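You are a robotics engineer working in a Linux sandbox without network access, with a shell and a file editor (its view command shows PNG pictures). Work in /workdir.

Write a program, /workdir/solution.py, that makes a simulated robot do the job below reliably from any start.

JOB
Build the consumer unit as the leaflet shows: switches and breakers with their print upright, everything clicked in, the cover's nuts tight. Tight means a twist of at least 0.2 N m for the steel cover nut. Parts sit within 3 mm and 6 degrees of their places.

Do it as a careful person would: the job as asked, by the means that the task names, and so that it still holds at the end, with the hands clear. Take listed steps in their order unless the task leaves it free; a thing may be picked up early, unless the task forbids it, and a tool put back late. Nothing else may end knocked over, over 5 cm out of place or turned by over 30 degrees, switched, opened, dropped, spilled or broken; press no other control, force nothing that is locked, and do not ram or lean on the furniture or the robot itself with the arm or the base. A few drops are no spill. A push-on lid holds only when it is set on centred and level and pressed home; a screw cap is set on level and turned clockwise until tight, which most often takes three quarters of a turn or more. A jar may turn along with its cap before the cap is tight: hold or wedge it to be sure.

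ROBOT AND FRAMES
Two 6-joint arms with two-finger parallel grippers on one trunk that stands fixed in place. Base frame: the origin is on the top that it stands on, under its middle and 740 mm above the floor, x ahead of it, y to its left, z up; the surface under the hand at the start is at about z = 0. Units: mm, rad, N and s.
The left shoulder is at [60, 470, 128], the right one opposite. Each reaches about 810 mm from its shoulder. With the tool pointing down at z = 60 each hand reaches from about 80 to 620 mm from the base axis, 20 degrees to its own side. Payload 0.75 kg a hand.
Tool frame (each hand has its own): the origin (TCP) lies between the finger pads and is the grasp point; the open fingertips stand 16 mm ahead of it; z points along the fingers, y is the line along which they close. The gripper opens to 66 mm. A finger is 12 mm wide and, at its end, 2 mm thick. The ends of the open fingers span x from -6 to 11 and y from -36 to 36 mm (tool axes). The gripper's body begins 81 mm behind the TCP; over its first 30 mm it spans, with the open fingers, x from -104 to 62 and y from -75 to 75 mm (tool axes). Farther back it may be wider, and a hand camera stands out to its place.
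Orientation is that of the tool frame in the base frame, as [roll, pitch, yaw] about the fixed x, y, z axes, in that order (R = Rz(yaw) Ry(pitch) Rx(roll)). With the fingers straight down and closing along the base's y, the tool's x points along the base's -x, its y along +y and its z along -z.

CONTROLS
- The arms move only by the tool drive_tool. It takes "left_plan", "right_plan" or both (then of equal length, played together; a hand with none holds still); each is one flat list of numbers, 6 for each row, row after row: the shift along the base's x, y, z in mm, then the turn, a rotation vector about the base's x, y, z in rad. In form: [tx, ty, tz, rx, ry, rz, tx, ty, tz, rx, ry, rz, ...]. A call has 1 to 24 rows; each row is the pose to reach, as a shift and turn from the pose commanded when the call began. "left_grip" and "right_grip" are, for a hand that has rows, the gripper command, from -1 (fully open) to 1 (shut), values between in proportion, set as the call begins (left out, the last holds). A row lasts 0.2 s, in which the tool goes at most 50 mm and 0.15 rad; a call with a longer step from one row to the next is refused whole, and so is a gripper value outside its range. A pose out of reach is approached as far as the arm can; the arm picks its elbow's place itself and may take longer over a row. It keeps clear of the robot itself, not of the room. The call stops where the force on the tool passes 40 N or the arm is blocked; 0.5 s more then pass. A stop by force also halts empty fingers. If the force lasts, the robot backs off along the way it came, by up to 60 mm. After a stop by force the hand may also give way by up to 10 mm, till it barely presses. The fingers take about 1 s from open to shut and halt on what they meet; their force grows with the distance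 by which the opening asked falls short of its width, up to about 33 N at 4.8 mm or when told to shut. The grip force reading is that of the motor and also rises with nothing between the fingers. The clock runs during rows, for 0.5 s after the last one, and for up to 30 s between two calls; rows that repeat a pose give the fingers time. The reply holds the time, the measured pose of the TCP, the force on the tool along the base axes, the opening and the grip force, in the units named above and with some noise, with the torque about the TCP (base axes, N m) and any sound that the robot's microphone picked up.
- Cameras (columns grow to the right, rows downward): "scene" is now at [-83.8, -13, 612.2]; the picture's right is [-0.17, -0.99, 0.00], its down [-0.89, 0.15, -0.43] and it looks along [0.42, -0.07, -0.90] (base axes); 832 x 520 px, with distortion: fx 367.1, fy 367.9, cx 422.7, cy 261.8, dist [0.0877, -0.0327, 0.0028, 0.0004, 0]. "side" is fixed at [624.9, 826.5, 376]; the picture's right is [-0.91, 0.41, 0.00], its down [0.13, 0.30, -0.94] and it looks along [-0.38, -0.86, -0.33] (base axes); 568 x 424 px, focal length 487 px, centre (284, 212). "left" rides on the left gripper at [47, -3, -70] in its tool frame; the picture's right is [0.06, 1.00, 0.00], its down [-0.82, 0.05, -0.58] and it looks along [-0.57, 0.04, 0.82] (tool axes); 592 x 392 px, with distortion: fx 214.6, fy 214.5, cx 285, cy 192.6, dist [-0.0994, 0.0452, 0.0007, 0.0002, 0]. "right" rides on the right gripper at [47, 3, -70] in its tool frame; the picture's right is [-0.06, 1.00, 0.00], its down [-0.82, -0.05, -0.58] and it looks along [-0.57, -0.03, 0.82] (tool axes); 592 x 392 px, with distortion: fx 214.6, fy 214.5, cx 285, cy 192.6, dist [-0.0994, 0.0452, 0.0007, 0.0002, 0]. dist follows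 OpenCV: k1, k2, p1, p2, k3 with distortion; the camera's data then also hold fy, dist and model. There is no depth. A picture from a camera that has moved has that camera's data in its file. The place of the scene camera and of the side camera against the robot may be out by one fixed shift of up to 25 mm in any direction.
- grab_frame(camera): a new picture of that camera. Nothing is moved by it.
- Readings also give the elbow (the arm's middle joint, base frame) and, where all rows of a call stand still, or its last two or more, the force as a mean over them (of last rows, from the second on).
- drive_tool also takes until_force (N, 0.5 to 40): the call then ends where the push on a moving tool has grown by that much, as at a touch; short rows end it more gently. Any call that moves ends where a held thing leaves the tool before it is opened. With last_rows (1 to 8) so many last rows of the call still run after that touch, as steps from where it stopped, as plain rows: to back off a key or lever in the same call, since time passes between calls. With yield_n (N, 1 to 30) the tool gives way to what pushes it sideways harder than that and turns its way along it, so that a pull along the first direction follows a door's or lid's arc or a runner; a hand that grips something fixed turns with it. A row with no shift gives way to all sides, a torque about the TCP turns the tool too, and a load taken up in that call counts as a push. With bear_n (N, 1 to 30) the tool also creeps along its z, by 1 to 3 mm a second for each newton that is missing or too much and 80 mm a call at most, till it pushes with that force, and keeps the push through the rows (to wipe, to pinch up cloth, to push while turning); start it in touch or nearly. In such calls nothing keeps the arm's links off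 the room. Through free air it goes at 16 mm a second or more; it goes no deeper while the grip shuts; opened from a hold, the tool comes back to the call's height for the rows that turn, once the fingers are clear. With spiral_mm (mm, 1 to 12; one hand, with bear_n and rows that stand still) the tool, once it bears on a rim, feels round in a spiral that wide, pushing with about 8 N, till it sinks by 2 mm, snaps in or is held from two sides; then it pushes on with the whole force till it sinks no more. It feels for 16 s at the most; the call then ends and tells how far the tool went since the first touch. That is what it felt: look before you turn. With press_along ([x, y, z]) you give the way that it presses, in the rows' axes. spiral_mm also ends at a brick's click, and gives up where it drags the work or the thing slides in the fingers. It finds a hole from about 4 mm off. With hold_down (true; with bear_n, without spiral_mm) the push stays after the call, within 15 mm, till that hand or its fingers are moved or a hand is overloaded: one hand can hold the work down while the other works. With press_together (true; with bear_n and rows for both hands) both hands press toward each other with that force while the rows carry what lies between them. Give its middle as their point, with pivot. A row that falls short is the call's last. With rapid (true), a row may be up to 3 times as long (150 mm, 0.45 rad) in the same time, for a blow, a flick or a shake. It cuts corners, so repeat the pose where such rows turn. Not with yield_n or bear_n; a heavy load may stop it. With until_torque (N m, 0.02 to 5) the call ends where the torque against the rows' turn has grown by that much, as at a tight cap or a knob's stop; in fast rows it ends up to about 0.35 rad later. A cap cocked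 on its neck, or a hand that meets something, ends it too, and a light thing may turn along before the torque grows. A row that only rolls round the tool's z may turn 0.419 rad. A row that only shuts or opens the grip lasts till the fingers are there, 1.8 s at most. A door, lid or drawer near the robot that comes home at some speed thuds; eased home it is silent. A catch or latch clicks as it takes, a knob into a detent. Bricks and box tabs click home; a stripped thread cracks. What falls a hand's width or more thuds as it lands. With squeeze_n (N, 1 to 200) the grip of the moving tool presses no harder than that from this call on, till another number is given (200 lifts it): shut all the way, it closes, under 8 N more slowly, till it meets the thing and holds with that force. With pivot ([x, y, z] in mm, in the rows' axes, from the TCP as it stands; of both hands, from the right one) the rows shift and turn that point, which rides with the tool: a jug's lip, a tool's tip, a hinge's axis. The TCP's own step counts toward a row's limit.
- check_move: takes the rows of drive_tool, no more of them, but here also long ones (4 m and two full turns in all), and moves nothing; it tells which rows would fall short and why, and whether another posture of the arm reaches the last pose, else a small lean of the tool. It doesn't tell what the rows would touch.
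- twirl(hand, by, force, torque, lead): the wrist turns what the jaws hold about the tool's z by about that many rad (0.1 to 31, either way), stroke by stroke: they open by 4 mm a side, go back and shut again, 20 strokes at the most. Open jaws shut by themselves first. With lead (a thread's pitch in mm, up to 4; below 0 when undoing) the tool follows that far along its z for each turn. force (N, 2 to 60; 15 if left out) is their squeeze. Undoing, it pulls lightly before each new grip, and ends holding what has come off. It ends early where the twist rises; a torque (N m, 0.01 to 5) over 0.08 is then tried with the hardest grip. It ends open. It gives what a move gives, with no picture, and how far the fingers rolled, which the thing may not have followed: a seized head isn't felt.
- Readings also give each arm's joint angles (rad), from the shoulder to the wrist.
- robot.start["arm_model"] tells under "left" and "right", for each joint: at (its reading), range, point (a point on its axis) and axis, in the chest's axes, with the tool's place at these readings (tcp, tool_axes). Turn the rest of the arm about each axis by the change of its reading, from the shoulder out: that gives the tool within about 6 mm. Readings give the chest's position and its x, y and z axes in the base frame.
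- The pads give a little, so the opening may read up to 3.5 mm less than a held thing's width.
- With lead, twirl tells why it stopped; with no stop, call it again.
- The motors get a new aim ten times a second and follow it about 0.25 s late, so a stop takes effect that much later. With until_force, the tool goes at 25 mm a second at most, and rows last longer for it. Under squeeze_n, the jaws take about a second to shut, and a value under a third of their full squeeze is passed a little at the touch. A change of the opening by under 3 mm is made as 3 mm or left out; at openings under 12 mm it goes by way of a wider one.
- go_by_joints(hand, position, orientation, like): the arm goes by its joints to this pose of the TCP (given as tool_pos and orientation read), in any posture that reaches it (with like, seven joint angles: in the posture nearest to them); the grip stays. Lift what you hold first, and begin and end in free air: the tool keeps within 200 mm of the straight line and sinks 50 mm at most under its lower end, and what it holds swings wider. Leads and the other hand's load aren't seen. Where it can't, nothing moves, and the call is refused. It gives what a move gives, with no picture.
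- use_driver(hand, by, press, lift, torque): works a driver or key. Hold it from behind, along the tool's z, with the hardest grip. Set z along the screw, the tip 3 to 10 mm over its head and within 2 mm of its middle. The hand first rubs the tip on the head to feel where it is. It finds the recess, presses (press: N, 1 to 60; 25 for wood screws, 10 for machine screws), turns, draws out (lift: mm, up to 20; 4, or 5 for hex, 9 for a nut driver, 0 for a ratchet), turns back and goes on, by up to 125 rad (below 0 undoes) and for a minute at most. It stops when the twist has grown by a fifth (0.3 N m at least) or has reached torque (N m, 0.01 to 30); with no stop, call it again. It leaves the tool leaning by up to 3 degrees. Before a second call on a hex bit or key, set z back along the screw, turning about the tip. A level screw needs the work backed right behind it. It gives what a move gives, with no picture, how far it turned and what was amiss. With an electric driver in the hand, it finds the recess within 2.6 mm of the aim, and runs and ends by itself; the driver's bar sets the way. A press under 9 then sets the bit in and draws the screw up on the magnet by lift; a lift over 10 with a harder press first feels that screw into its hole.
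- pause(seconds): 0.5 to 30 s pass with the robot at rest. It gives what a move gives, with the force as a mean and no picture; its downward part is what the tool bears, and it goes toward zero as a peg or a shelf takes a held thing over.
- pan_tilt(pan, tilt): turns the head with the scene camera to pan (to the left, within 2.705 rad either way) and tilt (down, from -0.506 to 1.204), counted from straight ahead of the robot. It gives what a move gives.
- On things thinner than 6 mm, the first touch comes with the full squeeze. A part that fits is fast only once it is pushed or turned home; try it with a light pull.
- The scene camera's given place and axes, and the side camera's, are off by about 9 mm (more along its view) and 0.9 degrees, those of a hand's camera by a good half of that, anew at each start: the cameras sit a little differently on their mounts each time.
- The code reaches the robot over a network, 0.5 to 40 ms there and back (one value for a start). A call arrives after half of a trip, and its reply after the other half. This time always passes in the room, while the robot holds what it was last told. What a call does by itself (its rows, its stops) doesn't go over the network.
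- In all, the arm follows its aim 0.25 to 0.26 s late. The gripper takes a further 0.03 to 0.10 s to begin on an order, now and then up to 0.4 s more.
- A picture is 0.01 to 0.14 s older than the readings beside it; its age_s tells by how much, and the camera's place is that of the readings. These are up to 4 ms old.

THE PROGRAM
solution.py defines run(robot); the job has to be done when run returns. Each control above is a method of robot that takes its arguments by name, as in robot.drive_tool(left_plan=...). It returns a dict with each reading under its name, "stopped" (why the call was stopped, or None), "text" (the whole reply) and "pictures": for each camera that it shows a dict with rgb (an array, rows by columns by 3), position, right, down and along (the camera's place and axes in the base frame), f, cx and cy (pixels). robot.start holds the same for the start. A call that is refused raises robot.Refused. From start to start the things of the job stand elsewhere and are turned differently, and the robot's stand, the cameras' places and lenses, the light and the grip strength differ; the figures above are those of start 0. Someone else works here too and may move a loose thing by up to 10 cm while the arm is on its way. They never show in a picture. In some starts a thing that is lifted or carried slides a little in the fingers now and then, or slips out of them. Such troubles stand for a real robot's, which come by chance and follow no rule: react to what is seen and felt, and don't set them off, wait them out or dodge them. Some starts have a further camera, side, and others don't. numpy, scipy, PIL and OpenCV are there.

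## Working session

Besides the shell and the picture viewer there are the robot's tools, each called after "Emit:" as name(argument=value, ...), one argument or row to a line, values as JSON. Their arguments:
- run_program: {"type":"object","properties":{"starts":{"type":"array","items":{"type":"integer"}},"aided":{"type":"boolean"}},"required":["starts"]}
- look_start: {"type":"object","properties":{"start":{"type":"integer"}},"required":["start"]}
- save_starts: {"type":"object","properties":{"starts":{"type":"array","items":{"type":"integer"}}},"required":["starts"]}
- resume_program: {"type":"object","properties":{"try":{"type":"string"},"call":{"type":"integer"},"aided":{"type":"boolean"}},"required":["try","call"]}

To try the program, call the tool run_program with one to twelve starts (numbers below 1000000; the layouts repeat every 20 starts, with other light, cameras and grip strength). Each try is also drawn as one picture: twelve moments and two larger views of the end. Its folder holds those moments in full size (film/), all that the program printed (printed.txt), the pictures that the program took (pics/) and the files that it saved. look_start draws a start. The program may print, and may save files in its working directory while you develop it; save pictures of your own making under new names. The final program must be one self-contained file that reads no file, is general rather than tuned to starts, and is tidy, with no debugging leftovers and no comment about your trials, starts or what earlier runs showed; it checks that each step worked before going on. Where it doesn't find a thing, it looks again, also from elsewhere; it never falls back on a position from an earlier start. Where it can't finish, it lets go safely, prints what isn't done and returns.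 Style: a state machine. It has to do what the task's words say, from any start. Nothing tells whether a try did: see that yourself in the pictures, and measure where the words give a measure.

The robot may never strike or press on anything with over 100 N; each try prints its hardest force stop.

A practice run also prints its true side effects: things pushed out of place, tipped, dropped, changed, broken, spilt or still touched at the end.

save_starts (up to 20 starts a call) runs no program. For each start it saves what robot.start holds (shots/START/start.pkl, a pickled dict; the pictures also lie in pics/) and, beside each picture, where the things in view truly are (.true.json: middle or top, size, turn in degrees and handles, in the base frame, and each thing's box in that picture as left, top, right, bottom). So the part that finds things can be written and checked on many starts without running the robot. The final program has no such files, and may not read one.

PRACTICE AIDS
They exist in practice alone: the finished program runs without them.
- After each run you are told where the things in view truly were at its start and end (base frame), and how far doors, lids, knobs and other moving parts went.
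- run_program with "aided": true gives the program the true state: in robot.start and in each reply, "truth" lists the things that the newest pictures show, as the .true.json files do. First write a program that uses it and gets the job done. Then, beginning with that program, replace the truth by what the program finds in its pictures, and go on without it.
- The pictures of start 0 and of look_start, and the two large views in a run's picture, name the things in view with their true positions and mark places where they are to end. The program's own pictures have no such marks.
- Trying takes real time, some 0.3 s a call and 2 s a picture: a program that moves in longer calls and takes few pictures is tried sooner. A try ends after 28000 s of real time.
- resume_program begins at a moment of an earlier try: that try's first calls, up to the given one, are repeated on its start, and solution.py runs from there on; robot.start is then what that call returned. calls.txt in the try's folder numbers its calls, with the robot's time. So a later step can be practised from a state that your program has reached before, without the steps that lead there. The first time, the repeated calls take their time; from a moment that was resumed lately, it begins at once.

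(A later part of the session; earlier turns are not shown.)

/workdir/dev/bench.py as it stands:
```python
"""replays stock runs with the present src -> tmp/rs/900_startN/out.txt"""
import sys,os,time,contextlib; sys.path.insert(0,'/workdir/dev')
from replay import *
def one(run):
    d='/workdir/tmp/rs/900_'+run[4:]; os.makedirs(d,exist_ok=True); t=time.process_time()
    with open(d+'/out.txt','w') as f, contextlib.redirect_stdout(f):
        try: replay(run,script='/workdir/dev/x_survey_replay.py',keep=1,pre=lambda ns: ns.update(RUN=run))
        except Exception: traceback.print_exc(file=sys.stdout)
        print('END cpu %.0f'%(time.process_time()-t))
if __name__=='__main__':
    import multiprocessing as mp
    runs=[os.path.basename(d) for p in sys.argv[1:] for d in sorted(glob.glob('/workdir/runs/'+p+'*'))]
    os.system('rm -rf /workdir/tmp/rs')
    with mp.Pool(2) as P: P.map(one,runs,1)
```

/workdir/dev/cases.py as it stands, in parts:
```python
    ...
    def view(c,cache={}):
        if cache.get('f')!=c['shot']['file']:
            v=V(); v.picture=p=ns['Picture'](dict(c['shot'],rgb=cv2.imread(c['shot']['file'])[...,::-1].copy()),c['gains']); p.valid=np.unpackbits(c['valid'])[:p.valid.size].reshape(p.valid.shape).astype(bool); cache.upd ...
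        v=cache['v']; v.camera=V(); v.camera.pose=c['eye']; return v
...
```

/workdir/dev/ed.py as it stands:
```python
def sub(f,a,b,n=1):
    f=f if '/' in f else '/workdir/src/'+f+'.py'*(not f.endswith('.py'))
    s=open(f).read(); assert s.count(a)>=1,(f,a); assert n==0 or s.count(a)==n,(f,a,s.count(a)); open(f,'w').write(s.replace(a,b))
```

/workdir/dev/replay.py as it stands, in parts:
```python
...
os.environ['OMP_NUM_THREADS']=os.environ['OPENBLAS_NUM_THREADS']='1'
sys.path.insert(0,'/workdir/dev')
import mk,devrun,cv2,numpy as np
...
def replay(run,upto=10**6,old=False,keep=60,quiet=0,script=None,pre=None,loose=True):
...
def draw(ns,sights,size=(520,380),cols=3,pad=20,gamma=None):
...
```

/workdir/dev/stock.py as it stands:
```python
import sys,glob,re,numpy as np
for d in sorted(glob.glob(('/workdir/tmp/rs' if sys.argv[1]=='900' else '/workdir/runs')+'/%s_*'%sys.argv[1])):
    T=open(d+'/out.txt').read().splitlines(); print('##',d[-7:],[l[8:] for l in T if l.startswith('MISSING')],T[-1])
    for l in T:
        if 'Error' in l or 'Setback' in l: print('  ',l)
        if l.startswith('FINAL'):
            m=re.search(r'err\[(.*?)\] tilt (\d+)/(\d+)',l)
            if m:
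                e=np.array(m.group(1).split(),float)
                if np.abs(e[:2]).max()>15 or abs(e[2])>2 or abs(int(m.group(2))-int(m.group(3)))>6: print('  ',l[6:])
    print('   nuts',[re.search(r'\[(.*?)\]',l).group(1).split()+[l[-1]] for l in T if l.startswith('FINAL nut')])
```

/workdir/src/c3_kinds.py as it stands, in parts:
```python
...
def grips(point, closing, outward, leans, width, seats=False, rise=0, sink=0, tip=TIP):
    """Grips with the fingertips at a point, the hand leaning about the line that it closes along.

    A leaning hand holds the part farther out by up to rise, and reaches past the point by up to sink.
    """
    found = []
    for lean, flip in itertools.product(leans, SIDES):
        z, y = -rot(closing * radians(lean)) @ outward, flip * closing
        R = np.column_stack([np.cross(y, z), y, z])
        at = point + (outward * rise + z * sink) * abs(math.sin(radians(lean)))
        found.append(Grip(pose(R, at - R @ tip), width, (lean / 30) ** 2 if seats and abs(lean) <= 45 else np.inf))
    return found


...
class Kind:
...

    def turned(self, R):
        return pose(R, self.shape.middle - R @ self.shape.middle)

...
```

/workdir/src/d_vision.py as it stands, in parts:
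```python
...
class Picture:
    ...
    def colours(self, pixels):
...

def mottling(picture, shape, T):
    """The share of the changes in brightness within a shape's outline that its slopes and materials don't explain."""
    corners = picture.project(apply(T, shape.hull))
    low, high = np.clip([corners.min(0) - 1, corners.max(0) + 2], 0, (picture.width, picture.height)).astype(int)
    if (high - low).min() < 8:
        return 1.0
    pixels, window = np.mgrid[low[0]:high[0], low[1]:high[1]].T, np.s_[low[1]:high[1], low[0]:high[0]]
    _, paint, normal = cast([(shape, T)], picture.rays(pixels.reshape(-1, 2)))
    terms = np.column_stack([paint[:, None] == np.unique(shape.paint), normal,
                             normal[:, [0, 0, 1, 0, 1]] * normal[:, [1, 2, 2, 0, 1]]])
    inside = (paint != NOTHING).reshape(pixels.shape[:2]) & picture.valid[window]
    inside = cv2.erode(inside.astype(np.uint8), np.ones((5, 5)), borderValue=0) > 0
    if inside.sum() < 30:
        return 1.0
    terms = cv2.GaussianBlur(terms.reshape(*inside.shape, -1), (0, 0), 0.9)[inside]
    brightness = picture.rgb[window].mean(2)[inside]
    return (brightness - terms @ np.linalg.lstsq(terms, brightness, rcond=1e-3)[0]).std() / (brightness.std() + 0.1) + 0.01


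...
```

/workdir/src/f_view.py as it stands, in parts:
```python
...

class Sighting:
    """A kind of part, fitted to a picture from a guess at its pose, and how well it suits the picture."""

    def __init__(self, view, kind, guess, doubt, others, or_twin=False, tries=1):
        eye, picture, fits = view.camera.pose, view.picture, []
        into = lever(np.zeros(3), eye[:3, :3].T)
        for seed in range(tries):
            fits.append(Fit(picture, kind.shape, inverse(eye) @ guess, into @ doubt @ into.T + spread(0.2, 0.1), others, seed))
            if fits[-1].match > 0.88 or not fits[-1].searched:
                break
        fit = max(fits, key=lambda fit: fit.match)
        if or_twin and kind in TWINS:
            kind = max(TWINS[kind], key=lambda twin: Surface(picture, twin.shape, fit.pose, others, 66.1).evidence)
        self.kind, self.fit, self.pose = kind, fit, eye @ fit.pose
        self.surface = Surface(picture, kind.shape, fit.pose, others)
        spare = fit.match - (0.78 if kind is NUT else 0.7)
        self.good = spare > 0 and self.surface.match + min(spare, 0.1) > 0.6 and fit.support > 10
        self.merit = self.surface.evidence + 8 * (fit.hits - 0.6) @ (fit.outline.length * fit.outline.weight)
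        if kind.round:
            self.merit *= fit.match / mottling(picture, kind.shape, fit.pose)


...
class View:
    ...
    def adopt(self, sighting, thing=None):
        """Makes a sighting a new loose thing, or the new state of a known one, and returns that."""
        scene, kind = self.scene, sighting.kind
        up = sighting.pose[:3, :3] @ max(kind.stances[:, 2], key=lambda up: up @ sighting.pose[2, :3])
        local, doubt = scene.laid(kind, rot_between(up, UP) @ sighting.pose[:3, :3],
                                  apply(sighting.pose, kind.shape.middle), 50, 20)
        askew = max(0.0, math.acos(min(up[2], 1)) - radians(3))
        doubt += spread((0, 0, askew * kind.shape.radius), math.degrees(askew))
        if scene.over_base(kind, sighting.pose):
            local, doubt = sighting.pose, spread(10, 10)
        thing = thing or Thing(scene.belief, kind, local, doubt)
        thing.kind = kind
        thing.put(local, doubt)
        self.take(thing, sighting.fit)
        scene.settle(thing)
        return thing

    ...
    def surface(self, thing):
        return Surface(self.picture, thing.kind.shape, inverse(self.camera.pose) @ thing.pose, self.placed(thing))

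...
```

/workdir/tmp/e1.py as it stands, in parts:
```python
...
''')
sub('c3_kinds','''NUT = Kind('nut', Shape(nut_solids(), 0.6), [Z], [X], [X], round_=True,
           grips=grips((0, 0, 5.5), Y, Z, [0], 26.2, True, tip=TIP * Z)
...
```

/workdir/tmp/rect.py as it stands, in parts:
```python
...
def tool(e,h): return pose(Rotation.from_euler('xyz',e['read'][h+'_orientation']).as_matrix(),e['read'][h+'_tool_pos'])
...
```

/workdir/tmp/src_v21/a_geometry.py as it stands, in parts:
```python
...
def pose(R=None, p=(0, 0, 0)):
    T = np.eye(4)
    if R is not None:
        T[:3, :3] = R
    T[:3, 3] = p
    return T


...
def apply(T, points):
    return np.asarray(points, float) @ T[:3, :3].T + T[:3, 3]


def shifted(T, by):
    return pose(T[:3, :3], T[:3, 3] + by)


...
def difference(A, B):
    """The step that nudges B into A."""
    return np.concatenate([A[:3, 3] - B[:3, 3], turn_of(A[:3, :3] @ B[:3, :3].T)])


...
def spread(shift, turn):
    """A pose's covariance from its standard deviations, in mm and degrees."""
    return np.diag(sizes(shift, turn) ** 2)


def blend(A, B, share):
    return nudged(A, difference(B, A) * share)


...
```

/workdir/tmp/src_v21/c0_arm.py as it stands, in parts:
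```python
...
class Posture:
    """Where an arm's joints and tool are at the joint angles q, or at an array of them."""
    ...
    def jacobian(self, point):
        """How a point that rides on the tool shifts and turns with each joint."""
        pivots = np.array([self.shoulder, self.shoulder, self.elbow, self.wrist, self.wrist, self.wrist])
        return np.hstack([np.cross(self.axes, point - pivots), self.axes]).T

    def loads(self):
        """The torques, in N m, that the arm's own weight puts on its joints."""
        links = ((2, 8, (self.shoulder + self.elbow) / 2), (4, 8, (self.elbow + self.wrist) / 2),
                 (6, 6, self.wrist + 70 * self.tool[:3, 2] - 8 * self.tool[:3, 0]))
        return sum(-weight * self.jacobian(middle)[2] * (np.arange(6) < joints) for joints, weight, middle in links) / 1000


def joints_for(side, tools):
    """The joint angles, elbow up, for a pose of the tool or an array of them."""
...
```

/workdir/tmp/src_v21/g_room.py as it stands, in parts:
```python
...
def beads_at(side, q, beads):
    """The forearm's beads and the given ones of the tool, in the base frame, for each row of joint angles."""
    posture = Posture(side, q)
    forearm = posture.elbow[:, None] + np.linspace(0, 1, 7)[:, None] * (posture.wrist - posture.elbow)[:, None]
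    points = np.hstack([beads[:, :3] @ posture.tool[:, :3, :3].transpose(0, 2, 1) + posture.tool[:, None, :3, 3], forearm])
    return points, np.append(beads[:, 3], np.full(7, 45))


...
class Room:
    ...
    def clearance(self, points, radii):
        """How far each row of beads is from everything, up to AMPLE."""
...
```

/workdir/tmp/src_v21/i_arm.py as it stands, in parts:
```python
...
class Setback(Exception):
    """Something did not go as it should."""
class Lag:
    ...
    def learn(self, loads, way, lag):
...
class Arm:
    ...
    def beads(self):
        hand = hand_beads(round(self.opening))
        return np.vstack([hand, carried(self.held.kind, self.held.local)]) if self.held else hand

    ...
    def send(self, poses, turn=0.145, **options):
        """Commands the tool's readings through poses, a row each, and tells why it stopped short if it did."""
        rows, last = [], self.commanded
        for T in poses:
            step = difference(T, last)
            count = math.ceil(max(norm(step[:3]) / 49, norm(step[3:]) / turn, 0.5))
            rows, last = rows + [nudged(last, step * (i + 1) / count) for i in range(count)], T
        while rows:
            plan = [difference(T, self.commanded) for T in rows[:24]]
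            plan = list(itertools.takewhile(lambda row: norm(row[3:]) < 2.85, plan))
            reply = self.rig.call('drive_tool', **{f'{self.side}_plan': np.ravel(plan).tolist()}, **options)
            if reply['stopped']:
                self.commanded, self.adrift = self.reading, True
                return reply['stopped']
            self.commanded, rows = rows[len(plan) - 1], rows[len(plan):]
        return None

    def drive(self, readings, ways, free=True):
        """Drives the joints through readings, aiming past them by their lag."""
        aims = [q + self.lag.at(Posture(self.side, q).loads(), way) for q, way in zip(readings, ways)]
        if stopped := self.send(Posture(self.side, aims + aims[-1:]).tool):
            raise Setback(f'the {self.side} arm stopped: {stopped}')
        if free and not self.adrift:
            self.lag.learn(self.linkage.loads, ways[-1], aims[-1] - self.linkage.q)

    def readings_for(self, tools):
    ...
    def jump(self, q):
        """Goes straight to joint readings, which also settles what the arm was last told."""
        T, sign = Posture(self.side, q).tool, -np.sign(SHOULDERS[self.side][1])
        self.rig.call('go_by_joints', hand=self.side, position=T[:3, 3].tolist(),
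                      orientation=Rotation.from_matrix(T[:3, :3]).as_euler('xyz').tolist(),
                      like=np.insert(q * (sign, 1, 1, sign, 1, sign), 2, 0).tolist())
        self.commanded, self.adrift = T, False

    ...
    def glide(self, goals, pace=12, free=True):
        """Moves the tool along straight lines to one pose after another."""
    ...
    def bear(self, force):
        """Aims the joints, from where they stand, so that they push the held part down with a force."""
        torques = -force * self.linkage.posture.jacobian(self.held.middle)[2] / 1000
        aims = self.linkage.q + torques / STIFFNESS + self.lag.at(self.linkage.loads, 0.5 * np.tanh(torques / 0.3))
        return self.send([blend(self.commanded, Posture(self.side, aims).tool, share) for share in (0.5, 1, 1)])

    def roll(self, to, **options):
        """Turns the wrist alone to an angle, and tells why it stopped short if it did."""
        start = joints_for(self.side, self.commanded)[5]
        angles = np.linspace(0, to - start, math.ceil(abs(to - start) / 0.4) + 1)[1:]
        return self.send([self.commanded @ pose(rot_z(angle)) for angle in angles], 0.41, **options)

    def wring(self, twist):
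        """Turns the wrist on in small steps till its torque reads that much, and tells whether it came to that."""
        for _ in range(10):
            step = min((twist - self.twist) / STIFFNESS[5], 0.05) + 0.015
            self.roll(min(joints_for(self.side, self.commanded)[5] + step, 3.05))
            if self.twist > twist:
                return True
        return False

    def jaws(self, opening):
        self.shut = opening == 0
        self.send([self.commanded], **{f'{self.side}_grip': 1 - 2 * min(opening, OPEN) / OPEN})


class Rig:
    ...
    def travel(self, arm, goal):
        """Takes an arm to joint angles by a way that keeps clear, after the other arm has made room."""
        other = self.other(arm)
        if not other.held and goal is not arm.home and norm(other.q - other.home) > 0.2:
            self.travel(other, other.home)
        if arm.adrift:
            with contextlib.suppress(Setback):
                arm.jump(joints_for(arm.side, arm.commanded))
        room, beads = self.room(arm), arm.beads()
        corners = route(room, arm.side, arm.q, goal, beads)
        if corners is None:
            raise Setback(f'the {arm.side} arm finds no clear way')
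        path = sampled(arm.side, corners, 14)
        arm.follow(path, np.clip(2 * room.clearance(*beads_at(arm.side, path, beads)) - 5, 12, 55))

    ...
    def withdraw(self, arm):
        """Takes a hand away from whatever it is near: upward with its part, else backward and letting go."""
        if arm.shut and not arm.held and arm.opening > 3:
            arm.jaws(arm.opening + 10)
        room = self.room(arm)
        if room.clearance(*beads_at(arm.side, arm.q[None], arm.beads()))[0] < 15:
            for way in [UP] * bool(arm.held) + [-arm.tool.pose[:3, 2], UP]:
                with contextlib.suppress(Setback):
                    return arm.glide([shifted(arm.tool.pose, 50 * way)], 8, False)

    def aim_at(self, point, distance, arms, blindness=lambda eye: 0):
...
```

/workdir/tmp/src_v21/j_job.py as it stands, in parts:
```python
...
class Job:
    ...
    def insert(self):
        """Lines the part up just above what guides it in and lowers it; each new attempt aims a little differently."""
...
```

```bash
cd /workdir; export OMP_NUM_THREADS=1 OPENBLAS_NUM_THREADS=1; ls runs | grep "019_\|020_" | tr '\n' ' '; cat > tmp/l2.py <<'E'
import sys; sys.path.insert(0,'/workdir/dev')
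from replay import *
import copy,re
S=[]
for st,n in eval(sys.argv[1]):
    run=os.path.basename(glob.glob(f'/workdir/runs/0[12][90]_start{st}')[0]); ALL=[]
    def pre(ns):
        ns['RUN']=run; old=ns['Sighting'].__init__
        def init(self,view,*a,**k):
            old(self,view,*a,**k)
            if self.kind.round and ns['ROBOT'].n==n:
                self.n=n; self.picture=view.picture; ALL.append(self)
        ns['Sighting'].__init__=init
    ns=replay(run,n,script='/workdir/dev/x_survey_replay.py',keep=1,quiet=10**6,pre=pre)
    ALL.sort(key=lambda s:-s.merit); ref=ALL[0].pose[:3,3]; ALL=[s for s in ALL if np.linalg.norm(s.pose[:3,3]-ref)<35]
    for k in ('nut','grommet'):
        for s in [s for s in ALL if s.kind.name==k][:1]:
            print(st,n,k,s.good,'m%.2f c%.2f ev%.0f merit%.0f mott%.2f tilt%.0f'%(s.fit.match,s.surface.match,s.surface.evidence,s.merit,ns['mottling'](s.picture,s.kind.shape,s.fit.pose),np.degrees(np.arccos(s.pose[2,2]))),s.pose[:3,3].round(),'bright',np.percentile(s.surface.colours.max(1),[20,50,80]).round()); S.append(s)
draw(ns,S,size=(380,330),cols=4,gamma=0.7,pad=10)
E
grep -H "adopt.* nut" tmp/rs/900_start{20,22,25,27,30}/out.txt | cut -c11-100
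```

```text
019_start20 020_start21 020_start22 020_start23 020_start24 020_start25 020_start26 020_start27 020_start28 020_start29 020_start30 _start20/out.txt:   adopt #4 nut m1.00 c0.95 n42 [267.5  70.6  16.6] 
_start20/out.txt:   adopt #4 nut m1.00 c0.92 n32 [ 321.5 -247.5   16.6] 
_start20/out.txt:   adopt #37 nut m1.00 c0.89 n106 [245.3  91.0  16.6] 
_start20/out.txt:   adopt #46 nut m1.00 c0.92 n99 [ 306.5 -228.0   16.7] 
_start20/out.txt:   adopt #58 nut m0.83 c0.76 n35 [482.4 421.1  12.9] 
_start22/out.txt:   adopt #4 nut m0.82 c0.90 n23 [632.4 399.6   8.9] 
_start22/out.txt:   adopt #4 nut m0.95 c0.98 n29 [ 231.6 -285.8   17.4] 
_start22/out.txt:   adopt #18 nut m0.92 c0.89 n94 [282.7 331.1  22.8] 
_start22/out.txt:   adopt #48 nut m0.88 c0.93 n43 [240.3  20.8  16.6] 
_start25/out.txt:   adopt #4 nut m1.00 c0.97 n40 [ 302.4 -319.5   16.6] 
_start25/out.txt:   adopt #4 nut m0.79 c0.91 n27 [401.6 320.6  16.6] 
_start25/out.txt:   adopt #4 nut m0.99 c0.97 n46 [ 201.9 -353.0   17.5] 
_start25/out.txt:   adopt #19 nut m0.91 c0.93 n69 [208.8 346.4  24.3] 
_start25/out.txt:   adopt #49 nut m1.00 c0.97 n103 [ 308.7 -305.3   16.7] 
_start25/out.txt:   adopt #51 nut m0.96 c0.98 n100 [ 208.5 -339.2   15.9] 
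_start27/out.txt:   adopt #4 nut m1.00 c0.95 n53 [215.7 -94.6  16.6] 
_start27/out.txt:   adopt #4 nut m1.00 c0.91 n45 [ 355.1 -141.6   16.6] 
_start27/out.txt:   adopt #38 nut m0.95 c0.90 n96 [250.2  49.2  22.7] 
_start27/out.txt:   adopt #44 nut m1.00 c0.97 n89 [ 226.4 -113.4   16.7] 
_start27/out.txt:   adopt #47 nut m1.00 c0.94 n102 [ 227.6 -113.1   16.6] 
_start27/out.txt:   adopt #49 nut m1.00 c0.97 n96 [ 365.2 -164.0   16.7] 
_start30/out.txt:   adopt #4 nut m1.00 c0.95 n38 [ 338.5 -130.5   16.6] 
_start30/out.txt:   adopt #4 nut m1.00 c0.97 n41 [ 226.0 -119.7   17.0] 
_start30/out.txt:   adopt #4 nut m0.92 c0.95 n49 [198.6 364.8  12.3] 
_start30/out.txt:   adopt #18 nut m0.88 c0.90 n77 [204.5 349.7  19.1] 
_start30/out.txt:   adopt #33 nut m1.00 c0.96 n96 [ 226.8 -132.4   15.8] 
_start30/out.txt:   adopt #35 nut m1.00 c0.96 n97 [ 338.7 -146.6   16.7] 
```

```bash
cd /workdir; export OMP_NUM_THREADS=1 OPENBLAS_NUM_THREADS=1; timeout 550 python3 tmp/l2.py "[(22,18),(25,19),(27,38),(30,18),(20,58),(22,48)]"
```

```text
22 18 nut True m0.92 c0.89 ev414 merit2178 mott0.39 tilt89 [291.0 333.0  34.0] bright [37.0 43.0 76.0]
22 18 grommet True m0.93 c0.95 ev708 merit1355 mott0.68 tilt1 [298.0 337.0  10.0] bright [36.0 39.0 45.0]
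25 19 nut True m0.91 c0.93 ev301 merit3508 mott0.16 tilt114 [196.0 339.0  40.0] bright [ 37.0  53.0 176.0]
25 19 grommet True m0.81 c0.81 ev325 merit2343 mott0.19 tilt3 [199.0 339.0  12.0] bright [18.0 36.0 53.0]
27 38 nut True m0.95 c0.90 ev450 merit2371 mott0.41 tilt89 [256.0  49.0  29.0] bright [ 46.0  56.0 115.0]
27 38 grommet True m0.94 c0.93 ev622 merit2134 mott0.42 tilt0 [261.0  49.0   7.0] bright [45.0 51.0 57.0]
30 18 nut True m0.88 c0.90 ev409 merit2551 mott0.27 tilt74 [198.0 347.0  17.0] bright [ 25.0  37.0 143.0]
30 18 grommet True m0.94 c0.86 ev408 merit782 mott0.75 tilt46 [209.0 347.0   3.0] bright [24.0 31.0 52.0]
20 58 nut False m0.69 c0.86 ev406 merit1702 mott0.22 tilt22 [672.0 347.0  18.0] bright [ 99.0 129.0 133.0]
22 48 nut True m0.88 c0.93 ev260 merit1586 mott0.46 tilt180 [241.0  21.0  24.0] bright [ 94.0 104.0 108.0]
```

View /workdir/tmp/a.png

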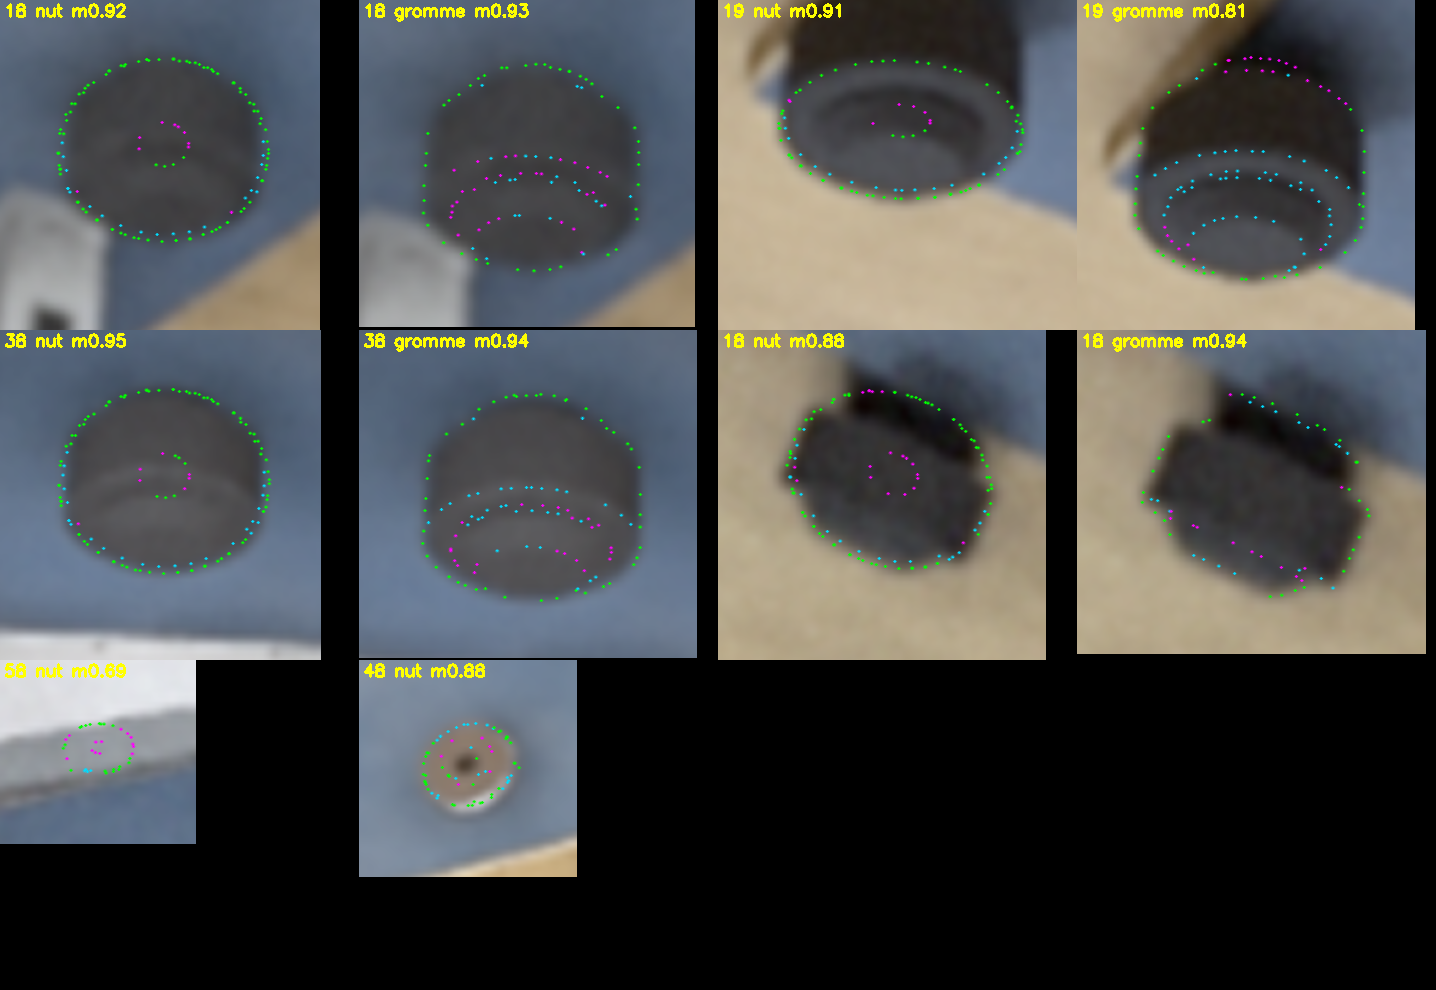

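```bash
cd /workdir; export OMP_NUM_THREADS=1 OPENBLAS_NUM_THREADS=1; cat > tmp/e2.py <<'E'
import sys; sys.path.insert(0,'/workdir/dev')
from ed import sub
sub('f_view','''    """A kind of part, fitted to a picture from a guess at its pose, and how well it suits the picture."""
''','''    """A kind of part, fitted to a picture from a guess at its pose, and how well it suits the picture.

    If its kind is in doubt, its twins are tried too, and a nut has to show its hole.
    """
''')
sub('f_view','''        spare = fit.match - (0.78 if kind is NUT else 0.7)
''','''        if in_doubt and kind is NUT:
            hole = fit.hits[norm(fit.outline.points[:, :2], axis=1) < 4]
            fit.match *= min(1.0, hole.sum() / (0.8 * len(hole) + 0.1))
        spare = fit.match - (0.8 if kind is NUT else 0.7)
''')
sub('f_view','''            self.merit *= fit.match / mottling''','''            self.merit *= fit.match ** (5 if kind is NUT else 1) / mottling''')
sub('f_view','or_twin','in_doubt',0)
sub('j_job','or_twin','in_doubt',0)
E
python3 tmp/e2.py;  time timeout 560 python3 dev/bench.py 019 020; python3 dev/stock.py 900 | cut -c1-200;  grep -H "adopt.* nut" tmp/rs/900_start*/out.txt | grep -v "m1.00\|m0.9[6-9]" | cut -c11-100
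```

```text
## start20 ["[('main switch', -1), ('trip switch', 1)]", '[]'] END cpu 16
   earth bar [167.5  17.5  14.7] err[-6.5  3.5 -0.3] tilt 101/90 yaw 81/79.0 1
   nuts [['244.2', '90.5', '16.6', '1'], ['305.4', '-229.2', '16.7', '1']]
## start21 ["[('main switch', 1), ('trip switch', -1)]", '[]'] END cpu 16
   nuts [['214.6', '-126.1', '17.0', '1'], ['258.2', '-254.9', '16.8', '1']]
## start22 ["[('main switch', -1), ('trip switch', 1), ('nut', 1)]", "[('grommet', 1)]"] END cpu 20
   nuts [['221.7', '-296.0', '19.1', '0'], ['238.5', '21.0', '16.6', '0']]
## start23 ['[]', '[]'] END cpu 16
   nuts [['302.9', '58.8', '16.7', '0'], ['265.1', '-140.5', '16.6', '1']]
## start24 ["[('main switch', -1), ('trip switch', 1)]", "[('main switch', -1), ('trip switch', 1)]"] END cpu 19
   main switch [431.8 481.0  26.4] err[-73.2 -10.0   1.4] tilt 90/86 yaw 165/89.0 0
   nuts [['177.0', '-159.2', '16.1', '1'], ['270.7', '-150.9', '16.6', '1']]
## start25 ['[]', '[]'] END cpu 17
   neutral bar [ 196.6 -208.2   13.9] err[ 1.6 -1.2 -1.1] tilt 99/90 yaw -16/-16.0 1
   grommet [194.5 344.5  17.5] err[-1.5 -2.5 -2.5] tilt 1/0 yaw -6/131.0 3
   nuts [['308.6', '-305.0', '16.7', '1'], ['208.5', '-338.4', '16.1', '1']]
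## start26 ['[]', '[]'] END cpu 15
   nuts [['287.7', '-89.2', '16.8', '1'], ['210.9', '-219.1', '17.9', '1']]
## start27 ['[]', '[]'] END cpu 16
   nuts [['226.8', '-115.8', '16.7', '2'], ['365.2', '-163.7', '16.7', '1']]
## start28 ['[]', '[]'] END cpu 19
   busbar [205.5 -29.2  12.8] err[ 2.5 -5.2 -3.2] tilt 94/0 yaw -110/71.0 1
   nuts [['246.3', '-164.0', '16.6', '0'], ['301.0', '-229.4', '16.6', '0']]
## start29 ['[]', '[]'] END cpu 16
   nuts [['266.8', '-191.9', '16.8', '1'], ['268.7', '77.0', '16.7', '1']]
## start30 ['[]', '[]'] END cpu 14
   grommet [204.0 349.3  14.4] err[ 6.0 -0.7  1.4] tilt 113/48 yaw 0/52.0 1
   nuts [['338.9', '-145.9', '16.8', '1'], ['226.0', '-133.0', '16.5', '1']]
_start22/out.txt:   adopt #4 nut m0.80 c0.98 n17 [ 233.0 -286.0   19.1] 
_start26/out.txt:   adopt #4 nut m0.95 c0.97 n24 [ 218.5 -205.7   18.2] 
_start28/out.txt:   adopt #4 nut m0.85 c0.93 n31 [ 285.2 -230.8   16.6] 
real	1m39.708s
user	3m3.066s
sys	0m0.716s
```

```bash
cd /workdir; export OMP_NUM_THREADS=1 OPENBLAS_NUM_THREADS=1; grep -H "busbar" tmp/rs/900_start28/out.txt | cut -c11-140; grep -H "grommet" tmp/rs/900_start30/out.txt | cut -c11-140; cat src/e_belief.py | sed -n 55,108p
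```

```text
_start28/out.txt:   adopt #4 busbar m0.96 c0.84 n84 [194.6 -25.2  16.6] err[-8.4 -1.2  0.6] tilt 5/0
_start28/out.txt:== inspect  #33 t26 busbar
_start28/out.txt:   adopt #34 busbar m0.88 c0.83 n108 [206.7 -29.4  13.0] err[ 3.7 -5.4 -3.0] tilt 92/0
_start28/out.txt:   track #36 busbar m0.82 c0.76 n54 [-0.4 -0.1 1.9|3.6 0.9 7.1] err[ 2.2 -5.2 -3.2] tilt 94/0
_start28/out.txt:FINAL busbar [205.5 -29.2  12.8] err[ 2.5 -5.2 -3.2] tilt 94/0 yaw -110/71.0 1
_start30/out.txt:   adopt #4 grommet m0.93 c0.87 n22 [249.0 274.0  19.5] err[ 0.0 14.0 -0.5] tilt 0/0
_start30/out.txt:   adopt #4 grommet m0.94 c0.89 n31 [196.2 363.3  14.5] err[-1.8 13.3  1.5] tilt 65/48
_start30/out.txt:== inspect  #17 t25 grommet
_start30/out.txt:   flipped grommet m0.94 793 -> grommet m0.89 1007
_start30/out.txt:   adopt #18 grommet m0.89 c0.87 n37 [202.8 347.3  14.4] err[ 4.8 -2.7  1.4] tilt 113/48
_start30/out.txt:== inspect  #19 t25 grommet
_start30/out.txt:   adopt #20 grommet m0.96 c0.93 n56 [252.9 259.9  19.5] err[ 3.9 -0.1 -0.5] tilt 0/0
_start30/out.txt:== inspect  #21 t25 grommet
_start30/out.txt:   adopt #22 grommet m0.89 c0.91 n49 [254.3 257.9  19.6] err[ 5.3 -2.1 -0.4] tilt 0/0
_start30/out.txt:== inspect  #23 t25 grommet
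_start30/out.txt:   adopt #24 grommet m0.93 c0.90 n53 [254.5 255.6  19.5] err[ 5.5 -4.4 -0.5] tilt 0/0
_start30/out.txt:FINAL grommet [255.7 259.8  19.4] err[ 6.7 -0.2 -0.6] tilt 0/0 yaw 4/-23.0 3
_start30/out.txt:FINAL grommet [204.0 349.3  14.4] err[ 6.0 -0.7  1.4] tilt 113/48 yaw 0/52.0 1
    def pose(self):
        return self.parent.pose @ self.local if self.parent else self.local

    def slopes(self, point):
        """How a point that rides on this frame shifts and turns with each of the belief's errors."""
        slopes = self.parent.slopes(point) if self.parent else np.zeros((6, len(self.belief.covariance)))
        slopes[:, self.slots] += lever(point - self.pose[:3, 3], self.parent.pose[:3, :3] if self.parent else np.eye(3))
        return slopes


class Linkage:
    """An arm whose joints truly stand off their readings, by a fixed amount and with their load."""

    def __init__(self, belief, side):
        belief.enrol(self, 12)
        belief.fade(self, 0, np.diag(np.array([12, 8, 12, 45, 30, 40, 0, 1, 2, 15, 15, 0]) / 1000) ** 2)
        self.side, self.errors = side, np.zeros(12)
        self.read(LOWEST)

    def read(self, q):
        self.q, self.loads = q, Posture(self.side, q).loads()
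        self.correct(0)

    def correct(self, step):
        self.errors += step
        self.posture = Posture(self.side, self.q + self.offsets(self.loads))
        self.pose = self.posture.tool

    def offsets(self, loads):
        return self.errors[:6] + self.errors[6:] * loads

    def slopes(self, point):
        slopes, jacobian = np.zeros((6, len(self.belief.covariance))), self.posture.jacobian(point)
        slopes[:, self.slots] = np.hstack([jacobian, jacobian * self.loads])
        return slopes


class Thing(Frame):
    """Something that lies loose, is held by a hand's tool or sits in the base.

    vantages are where it was inspected from; misses counts the looks and grasps in a row that didn't find it.
    """

    def __init__(self, belief, kind, local, doubt):
        super().__init__(belief, local, doubt)
        self.kind, self.vantages, self.misses = kind, [], 0

    @property
    def middle(self):
        return apply(self.pose, self.kind.shape.middle)

    def untold(self, eye):
        """How far a camera at that place is from having a view that tells which way round the thing is."""
        return max(0.0, 0.55 - unit(eye - self.middle) @ self.pose[:3, 2]) * len(self.kind.flips)
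```

```bash
cd /workdir; export OMP_NUM_THREADS=1 OPENBLAS_NUM_THREADS=1; sed -e "s/if self.kind.round and/if self.kind.name=='busbar' and/" -e "s/for k in ('nut','grommet')/for k in ('busbar',)/" -e "s/==k\]\[:1\]/==k][:8]/" -e "s/<35\]/<70]/" -e "s/size=(380,330),cols=4/size=(780,220),cols=2/" tmp/l2.py > tmp/l3.py; timeout 550 python3 tmp/l3.py "[(28,34)]"
```

```text
28 34 busbar True m0.88 c0.83 ev1942 merit2684 mott0.67 tilt94 [210.0 -32.0  -6.0] bright [ 75.0 134.0 218.0]
28 34 busbar True m0.99 c0.85 ev1918 merit2682 mott0.97 tilt177 [205.0 -30.0   4.0] bright [ 98.0 138.0 215.0]
28 34 busbar True m0.89 c0.82 ev1437 merit2574 mott0.80 tilt3 [212.0 -21.0   9.0] bright [ 77.0 156.0 219.0]
28 34 busbar True m0.83 c0.80 ev1737 merit2458 mott0.66 tilt83 [197.0 -27.0 -10.0] bright [ 72.0 113.0 218.0]
28 34 busbar True m0.92 c0.82 ev1533 merit2250 mott1.00 tilt112 [195.0 -27.0  -6.0] bright [174.0 215.0 224.0]
28 34 busbar True m0.98 c0.83 ev1432 merit2234 mott1.01 tilt161 [211.0 -20.0  13.0] bright [180.0 214.0 224.0]
28 34 busbar True m0.89 c0.80 ev1001 merit1910 mott0.95 tilt26 [207.0 -20.0   9.0] bright [176.0 193.0 222.0]
28 34 busbar True m0.84 c0.66 ev17 merit682 mott0.98 tilt133 [200.0 -17.0   6.0] bright [175.0 189.0 221.0]
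```

View /workdir/tmp/a.png

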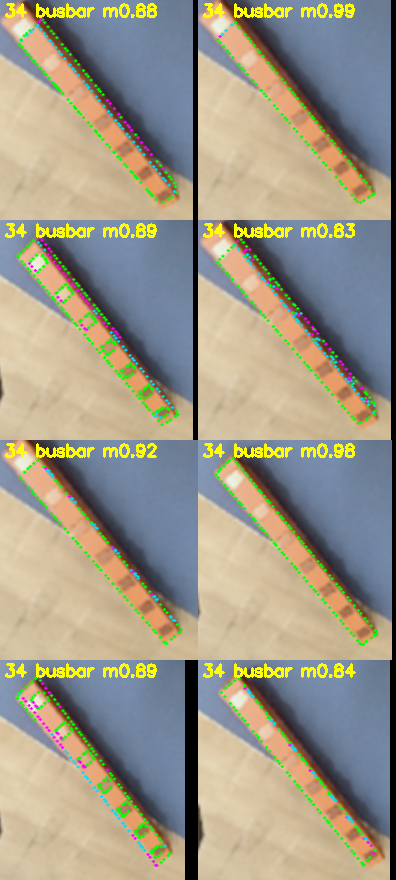

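```bash
cd /workdir; export OMP_NUM_THREADS=1 OPENBLAS_NUM_THREADS=1; cat > tmp/e3.py <<'E'
import sys; sys.path.insert(0,'/workdir/dev')
from ed import sub
sub('f_view','''        if kind.round:
            self.merit *=''','''        self.merit *= 0.8 if kind.rare[kind.stance_of(self.pose)] else 1
        if kind.round:
            self.merit *=''')
sub('f_view','''        up = sighting.pose[:3, :3] @ max(kind.stances[:, 2], key=lambda up: up @ sighting.pose[2, :3])
''','''        up = sighting.pose[:3, :3] @ kind.stances[kind.stance_of(sighting.pose), 2]
''')
sub('c3_kinds','''    def turned(self, R):''','''    def stance_of(self, T):
        """The number of a stance that has the same side up as a pose."""
        return (self.stances[:, 2] @ T[2, :3]).argmax()

    def turned(self, R):''')
sub('c3_kinds','(lean / 30) ** 2 if seats','(lean / 27) ** 2 if seats')

# ---- arm
sub('i_arm','''                self.commanded, self.adrift = self.reading, True
''','''                self.commanded, self.adrift = Posture(self.side, self.resting_aim()).tool, True
''')
sub('i_arm','''    def drive(self, readings, ways, free=True):
        """Drives the joints through readings, aiming past them by their lag."""
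        aims = [q + self.lag.at(Posture(self.side, q).loads(), way) for q, way in zip(readings, ways)]
        if stopped := self.send(Posture(self.side, aims + aims[-1:]).tool):
            raise Setback(f'the {self.side} arm stopped: {stopped}')
        if free and not self.adrift:
            self.lag.learn(self.linkage.loads, ways[-1], aims[-1] - self.linkage.q)
''','''    def resting_aim(self, way=0.0):
        """The aim that keeps the joints where they stand."""
        return self.linkage.q + self.lag.at(self.linkage.loads, way)

    def moor(self):
        """Settles what the arm was last told, if a stop has left that unclear."""
        if self.adrift:
            with contextlib.suppress(Setback):
                self.jump(joints_for(self.side, self.commanded))

    def drive(self, readings, ways, free=True):
        """Drives the joints through readings, aiming past them by their lag."""
        self.moor()
        aims = [q + self.lag.at(Posture(self.side, q).loads(), way) for q, way in zip(readings, ways)]
        if stopped := self.send(Posture(self.side, aims + aims[-1:]).tool):
            raise Setback(f'the {self.side} arm stopped: {stopped}')
        if free and not self.adrift:
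            if norm(difference(Posture(self.side, readings[-1]).tool, self.reading)[:3]) > 14:
                raise Setback(f'the {self.side} arm is held up')
            self.lag.learn(self.linkage.loads, ways[-1], aims[-1] - self.linkage.q)
''')
sub('i_arm','''        """Aims the joints, from where they stand, so that they push the held part down with a force."""
        torques = -force * self.linkage.posture.jacobian(self.held.middle)[2] / 1000
        aims = self.linkage.q + torques / STIFFNESS + self.lag.at(self.linkage.loads, 0.5 * np.tanh(torques / 0.3))
        return self.send([blend(self.commanded, Posture(self.side, aims).tool, share) for share in (0.5, 1, 1)])

    def roll(self, to, **options):
        """Turns the wrist alone to an angle, and tells why it stopped short if it did."""
        start = joints_for(self.side, self.commanded)[5]
        angles = np.linspace(0, to - start, math.ceil(abs(to - start) / 0.4) + 1)[1:]
''','''        """Aims the joints, from where they stand, so that they push what the fingers hold down with a force."""
        self.moor()
        point = self.held.middle if self.held else apply(self.tool.pose, TIP * Z)
        torques = -force * self.linkage.posture.jacobian(point)[2] / 1000
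        aims = self.resting_aim(0.5 * np.tanh(torques / 0.3)) + torques / STIFFNESS
        return self.send([blend(self.commanded, Posture(self.side, aims).tool, share) for share in (0.5, 1, 1)])

    def roll(self, to, pace=0.4, **options):
        """Turns the wrist alone to an angle, and tells why it stopped short if it did."""
        start = joints_for(self.side, self.commanded)[5]
        angles = np.linspace(0, to - start, math.ceil(abs(to - start) / pace) + 1)[1:]
''')
sub('i_arm','''            if self.twist > twist:
                return True
        return False
''','''            if self.twist > twist or self.emptied:
                break
        return self.twist > twist and not self.emptied
''')
sub('i_arm','''        if arm.adrift:
            with contextlib.suppress(Setback):
                arm.jump(joints_for(arm.side, arm.commanded))
        room, beads''','''        room, beads''')
sub('i_arm','''        """Takes a hand away from whatever it is near: upward with its part, else backward and letting go."""
        if arm.shut and not arm.held and arm.opening > 3:
            arm.jaws(arm.opening + 10)
        room = self.room(arm)
        if room.clearance(*beads_at(arm.side, arm.q[None], arm.beads()))[0] < 15:
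            for way in [UP] * bool(arm.held) + [-arm.tool.pose[:3, 2], UP]:
                with contextlib.suppress(Setback):
                    return arm.glide([shifted(arm.tool.pose, 50 * way)], 8, False)
''','''        """Takes a hand away from whatever it is near: upward with its part, or backward without it if that sticks."""
        if arm.held and self.hemmed_in(arm):
            with contextlib.suppress(Setback):
                arm.glide([shifted(arm.tool.pose, 50 * UP)], 8, False)
            if arm.adrift:
                arm.held.put(arm.held.pose, spread(5, 5))
                arm.held = None
        if not arm.held:
            if arm.shut and arm.opening > 3:
                arm.jaws(arm.opening + 10)
            for way in [-arm.tool.pose[:3, 2], UP] * self.hemmed_in(arm):
                with contextlib.suppress(Setback):
                    return arm.glide([shifted(arm.tool.pose, 50 * way)], 8, False)

    def hemmed_in(self, arm):
        return bool(self.room(arm).clearance(*beads_at(arm.side, arm.q[None], arm.beads()))[0] < 15)
''')
E
python3 tmp/e3.py; cat src/g_room.py
```

```text
# ---------------------------------------------------------------- keeping clear

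# The camera's post and the arms' pedestals; the leaflet with its stand, in the leaflet's own frame.
FIXTURES = blocks_of([box((-120, 50), (-50, 50), (0, 130), 'robot'), box((-130, 25), (-25, 25), (0, 700), 'robot'),
                      *(box((60 - r, 60 + r), (s * 470 - r, s * 470 + r), (0, top), 'robot')
                        for s in SIDES for r, top in ((105, 15), (75, 180)))])
LEAFLET = blocks_of([box((-210, 210), (0, 300), (-60, 0), 'white')])
LEAFLET_ON_BENCH = pose(rot_x(radians(60)), (0, 122, 3))
AMPLE, HIGH_ROAD = 30.0, 95.0


def beads_at(side, q, beads):
    """The forearm's beads and the given ones of the tool, in the base frame, for each row of joint angles."""
    posture = Posture(side, q)
    forearm = posture.elbow[:, None] + np.linspace(0, 1, 7)[:, None] * (posture.wrist - posture.elbow)[:, None]
    points = np.hstack([beads[:, :3] @ posture.tool[:, :3, :3].transpose(0, 2, 1) + posture.tool[:, None, :3, 3], forearm])
    return points, np.append(beads[:, 3], np.full(7, 45))


def carried(kind, held_at):
    """The beads of a part that a hand holds at a pose in its tool frame."""
    return np.pad(apply(held_at, kind.beads), ((0, 0), (0, 1)))


class Room:
    """The ground, and obstacles that each have a pose and blocks; round ones are turned about their z."""

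    def __init__(self, ground, obstacles):
        self.ground, self.obstacles = ground, obstacles

    @classmethod
    def of(cls, scene, without):
        return cls(scene.ground, [(np.eye(4), FIXTURES, False), (scene.bench.pose @ LEAFLET_ON_BENCH, LEAFLET, False)]
                   + [(thing.pose, thing.kind.blocks, thing.kind.round) for thing in scene.things if thing is not without])

    def with_arm(self, posture, opening):
        return Room(self.ground, self.obstacles + [
            (posture.tool, hand_blocks(opening), False),
            (pose(posture.forearm, posture.elbow), blocks_of(FOREARM_SHAPE.solids), False)])

    def clearance(self, points, radii):
        """How far each row of beads is from everything, up to AMPLE."""
        flat, reach = points.reshape(-1, 3), np.tile(radii, len(points)) + AMPLE
        gaps = flat[:, 2] - self.ground(flat)
        for T, blocks, round_ in self.obstacles:
            low, high = blocks[:, 0].min(0), blocks[:, 1].max(0)
            top = T[2, 3] + np.maximum(T[2, :3] * low, T[2, :3] * high).sum()
            which = np.flatnonzero(flat[:, 2] - reach < top)
            local = (flat[which] - T[:3, 3]) @ T[:3, :3]
            near = np.maximum(low - local, local - high).max(1) < reach[which]
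            which, local = which[near], local[near]
            if round_:
                local = np.column_stack([norm(local[:, :2], axis=1), np.zeros(len(local)), local[:, 2]])
            beyond = np.maximum(blocks[:, 0] - local[:, None], local[:, None] - blocks[:, 1])
            distance = norm(np.maximum(beyond, 0), axis=2) + np.minimum(beyond.max(2), 0)
            gaps[which] = np.minimum(gaps[which], distance.min(1))
        return np.minimum((gaps.reshape(len(points), -1) - radii).min(1), AMPLE)


def levers(side, path):
    """About how far the hand goes for each rad of each joint."""
    return np.array([norm(Posture(side, path).tool[:, :3, 3] - SHOULDERS[side], axis=1).max(), 450, 450, 250, 250, 250])


def sampled(side, corners, pitch):
    """Joint angles along straight lines between corners, about that many mm of the hand's way apart."""
    path, scale = [corners[:1]], levers(side, corners)
    for a, b in itertools.pairwise(corners):
        path.append(np.linspace(a, b, 2 + int(norm((b - a) * scale) / pitch))[1:])
    return np.vstack(path)


def lacking(gaps, wanted, ramp):
    """The most by which the gaps along a path fall short; from its ends on, what is wanted grows by a ramp."""
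    steps = ramp * np.arange(len(gaps))
    return (np.minimum(wanted, np.minimum(gaps[0] + steps, gaps[-1] + steps[::-1]) - 3) - gaps).max()


def route(room, side, start, goal, beads):
    """The corners of a way by the joints that keeps clear: straight if it can, else raised and drawn in."""
    draw, raised = np.random.default_rng(2), np.array([0, -1, 0, 0, 0, 0])
    detours = [[]] + [vias for lift in (0.07, 0.15, 0.27, 0.42) for a, b in [(start + raised * lift, goal + raised * lift)]
                      for vias in ([a], [b], [a, b])]
    for _ in range(90):
        lift, fold = draw.uniform(0.05, 0.4, 2), draw.uniform(0, 0.8)
        middle = start + (goal - start) * draw.random(6) + raised * (lift.mean() + fold) + (0, 0, 1.3 * fold, 0, 0, 0)
        detours.append([start + raised * lift[0], np.clip(middle, LOWEST, HIGHEST), goal + raised * lift[1]])
    best, shortfall = None, 22
    for vias in detours:
        corners = np.array([start, *vias, goal])
        path = sampled(side, corners, 14)
        points, radii = beads_at(side, path, beads)
        gaps, heights = room.clearance(points, radii), (points[..., 2] - radii).min(1)
        short = max(lacking(gaps, AMPLE - 6, 2.5), min(6, 0.3 * lacking(heights, HIGH_ROAD, 5)))
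        if leeway(path).min() > min(0, leeway(start), leeway(goal)) - 0.03 and gaps.min() > min(6, gaps[0], gaps[-1]) - 1 \
                and short < shortfall:
            best, shortfall = corners, short
            if shortfall <= 0:
                break
    return best


class Exit:
    """The straight way of a hand from where it holds a part to where it is clear, with or without the part."""

    def __init__(self, room, side, kind, at, tool, opening, laden):
        line = np.repeat(tool[None], 18, 0)
        line[:, :3, 3] += np.arange(18)[:, None] * 8 * (UP if laden else -tool[:3, 2])
        path = joints_for(side, line)
        path = path[np.logical_and.accumulate((leeway(path) > 0) & (np.abs(path - path[0]).max(1) < 1.2))]
        self.path, self.tightest = None, -np.inf
        if len(path) > 1:
            hand = beads_at(side, path, hand_beads(round(opening)))
            gaps = room.clearance(*hand)
            load = beads_at(side, path, carried(kind, inverse(tool) @ at)) if laden else hand
            rest = (room if laden else Room(room.ground, [(at, kind.blocks, kind.round)])).clearance(*load)
            end = (np.minimum(np.minimum(gaps, rest), 20) + 0.1 * np.minimum(load[0][..., 2].min(1), 90)).argmax()
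            if min(gaps[end], rest[end]) > 9:
                self.path, self.tightest = path[:end + 1], gaps[:end + 1].min()


class Station:
    """A hand with a grip on a part at a pose: how it gets there and away, and what that costs."""

    def __init__(self, room, side, kind, at, grip, least, lifts=True):
        self.at, self.tool, self.least, self.cost = at, at @ grip.tool, least, np.inf
        for gap in (14, 8):
            self.opening = min(OPEN, grip.width + gap)
            self.empty = self.laden = Exit(room, side, kind, at, self.tool, self.opening, False)
            if self.empty.tightest > least + 0.4 * (gap - 8):
                break
        if lifts and self.empty.tightest > least:
            self.laden = Exit(room, side, kind, at, self.tool, grip.width, True)
        tightest = min(self.empty.tightest, self.laden.tightest)
        if tightest > least:
            self.cost = 0.3 * (gap == 8) + 1.2 * max(0.0, 1 - (tightest - least) / 5)
```

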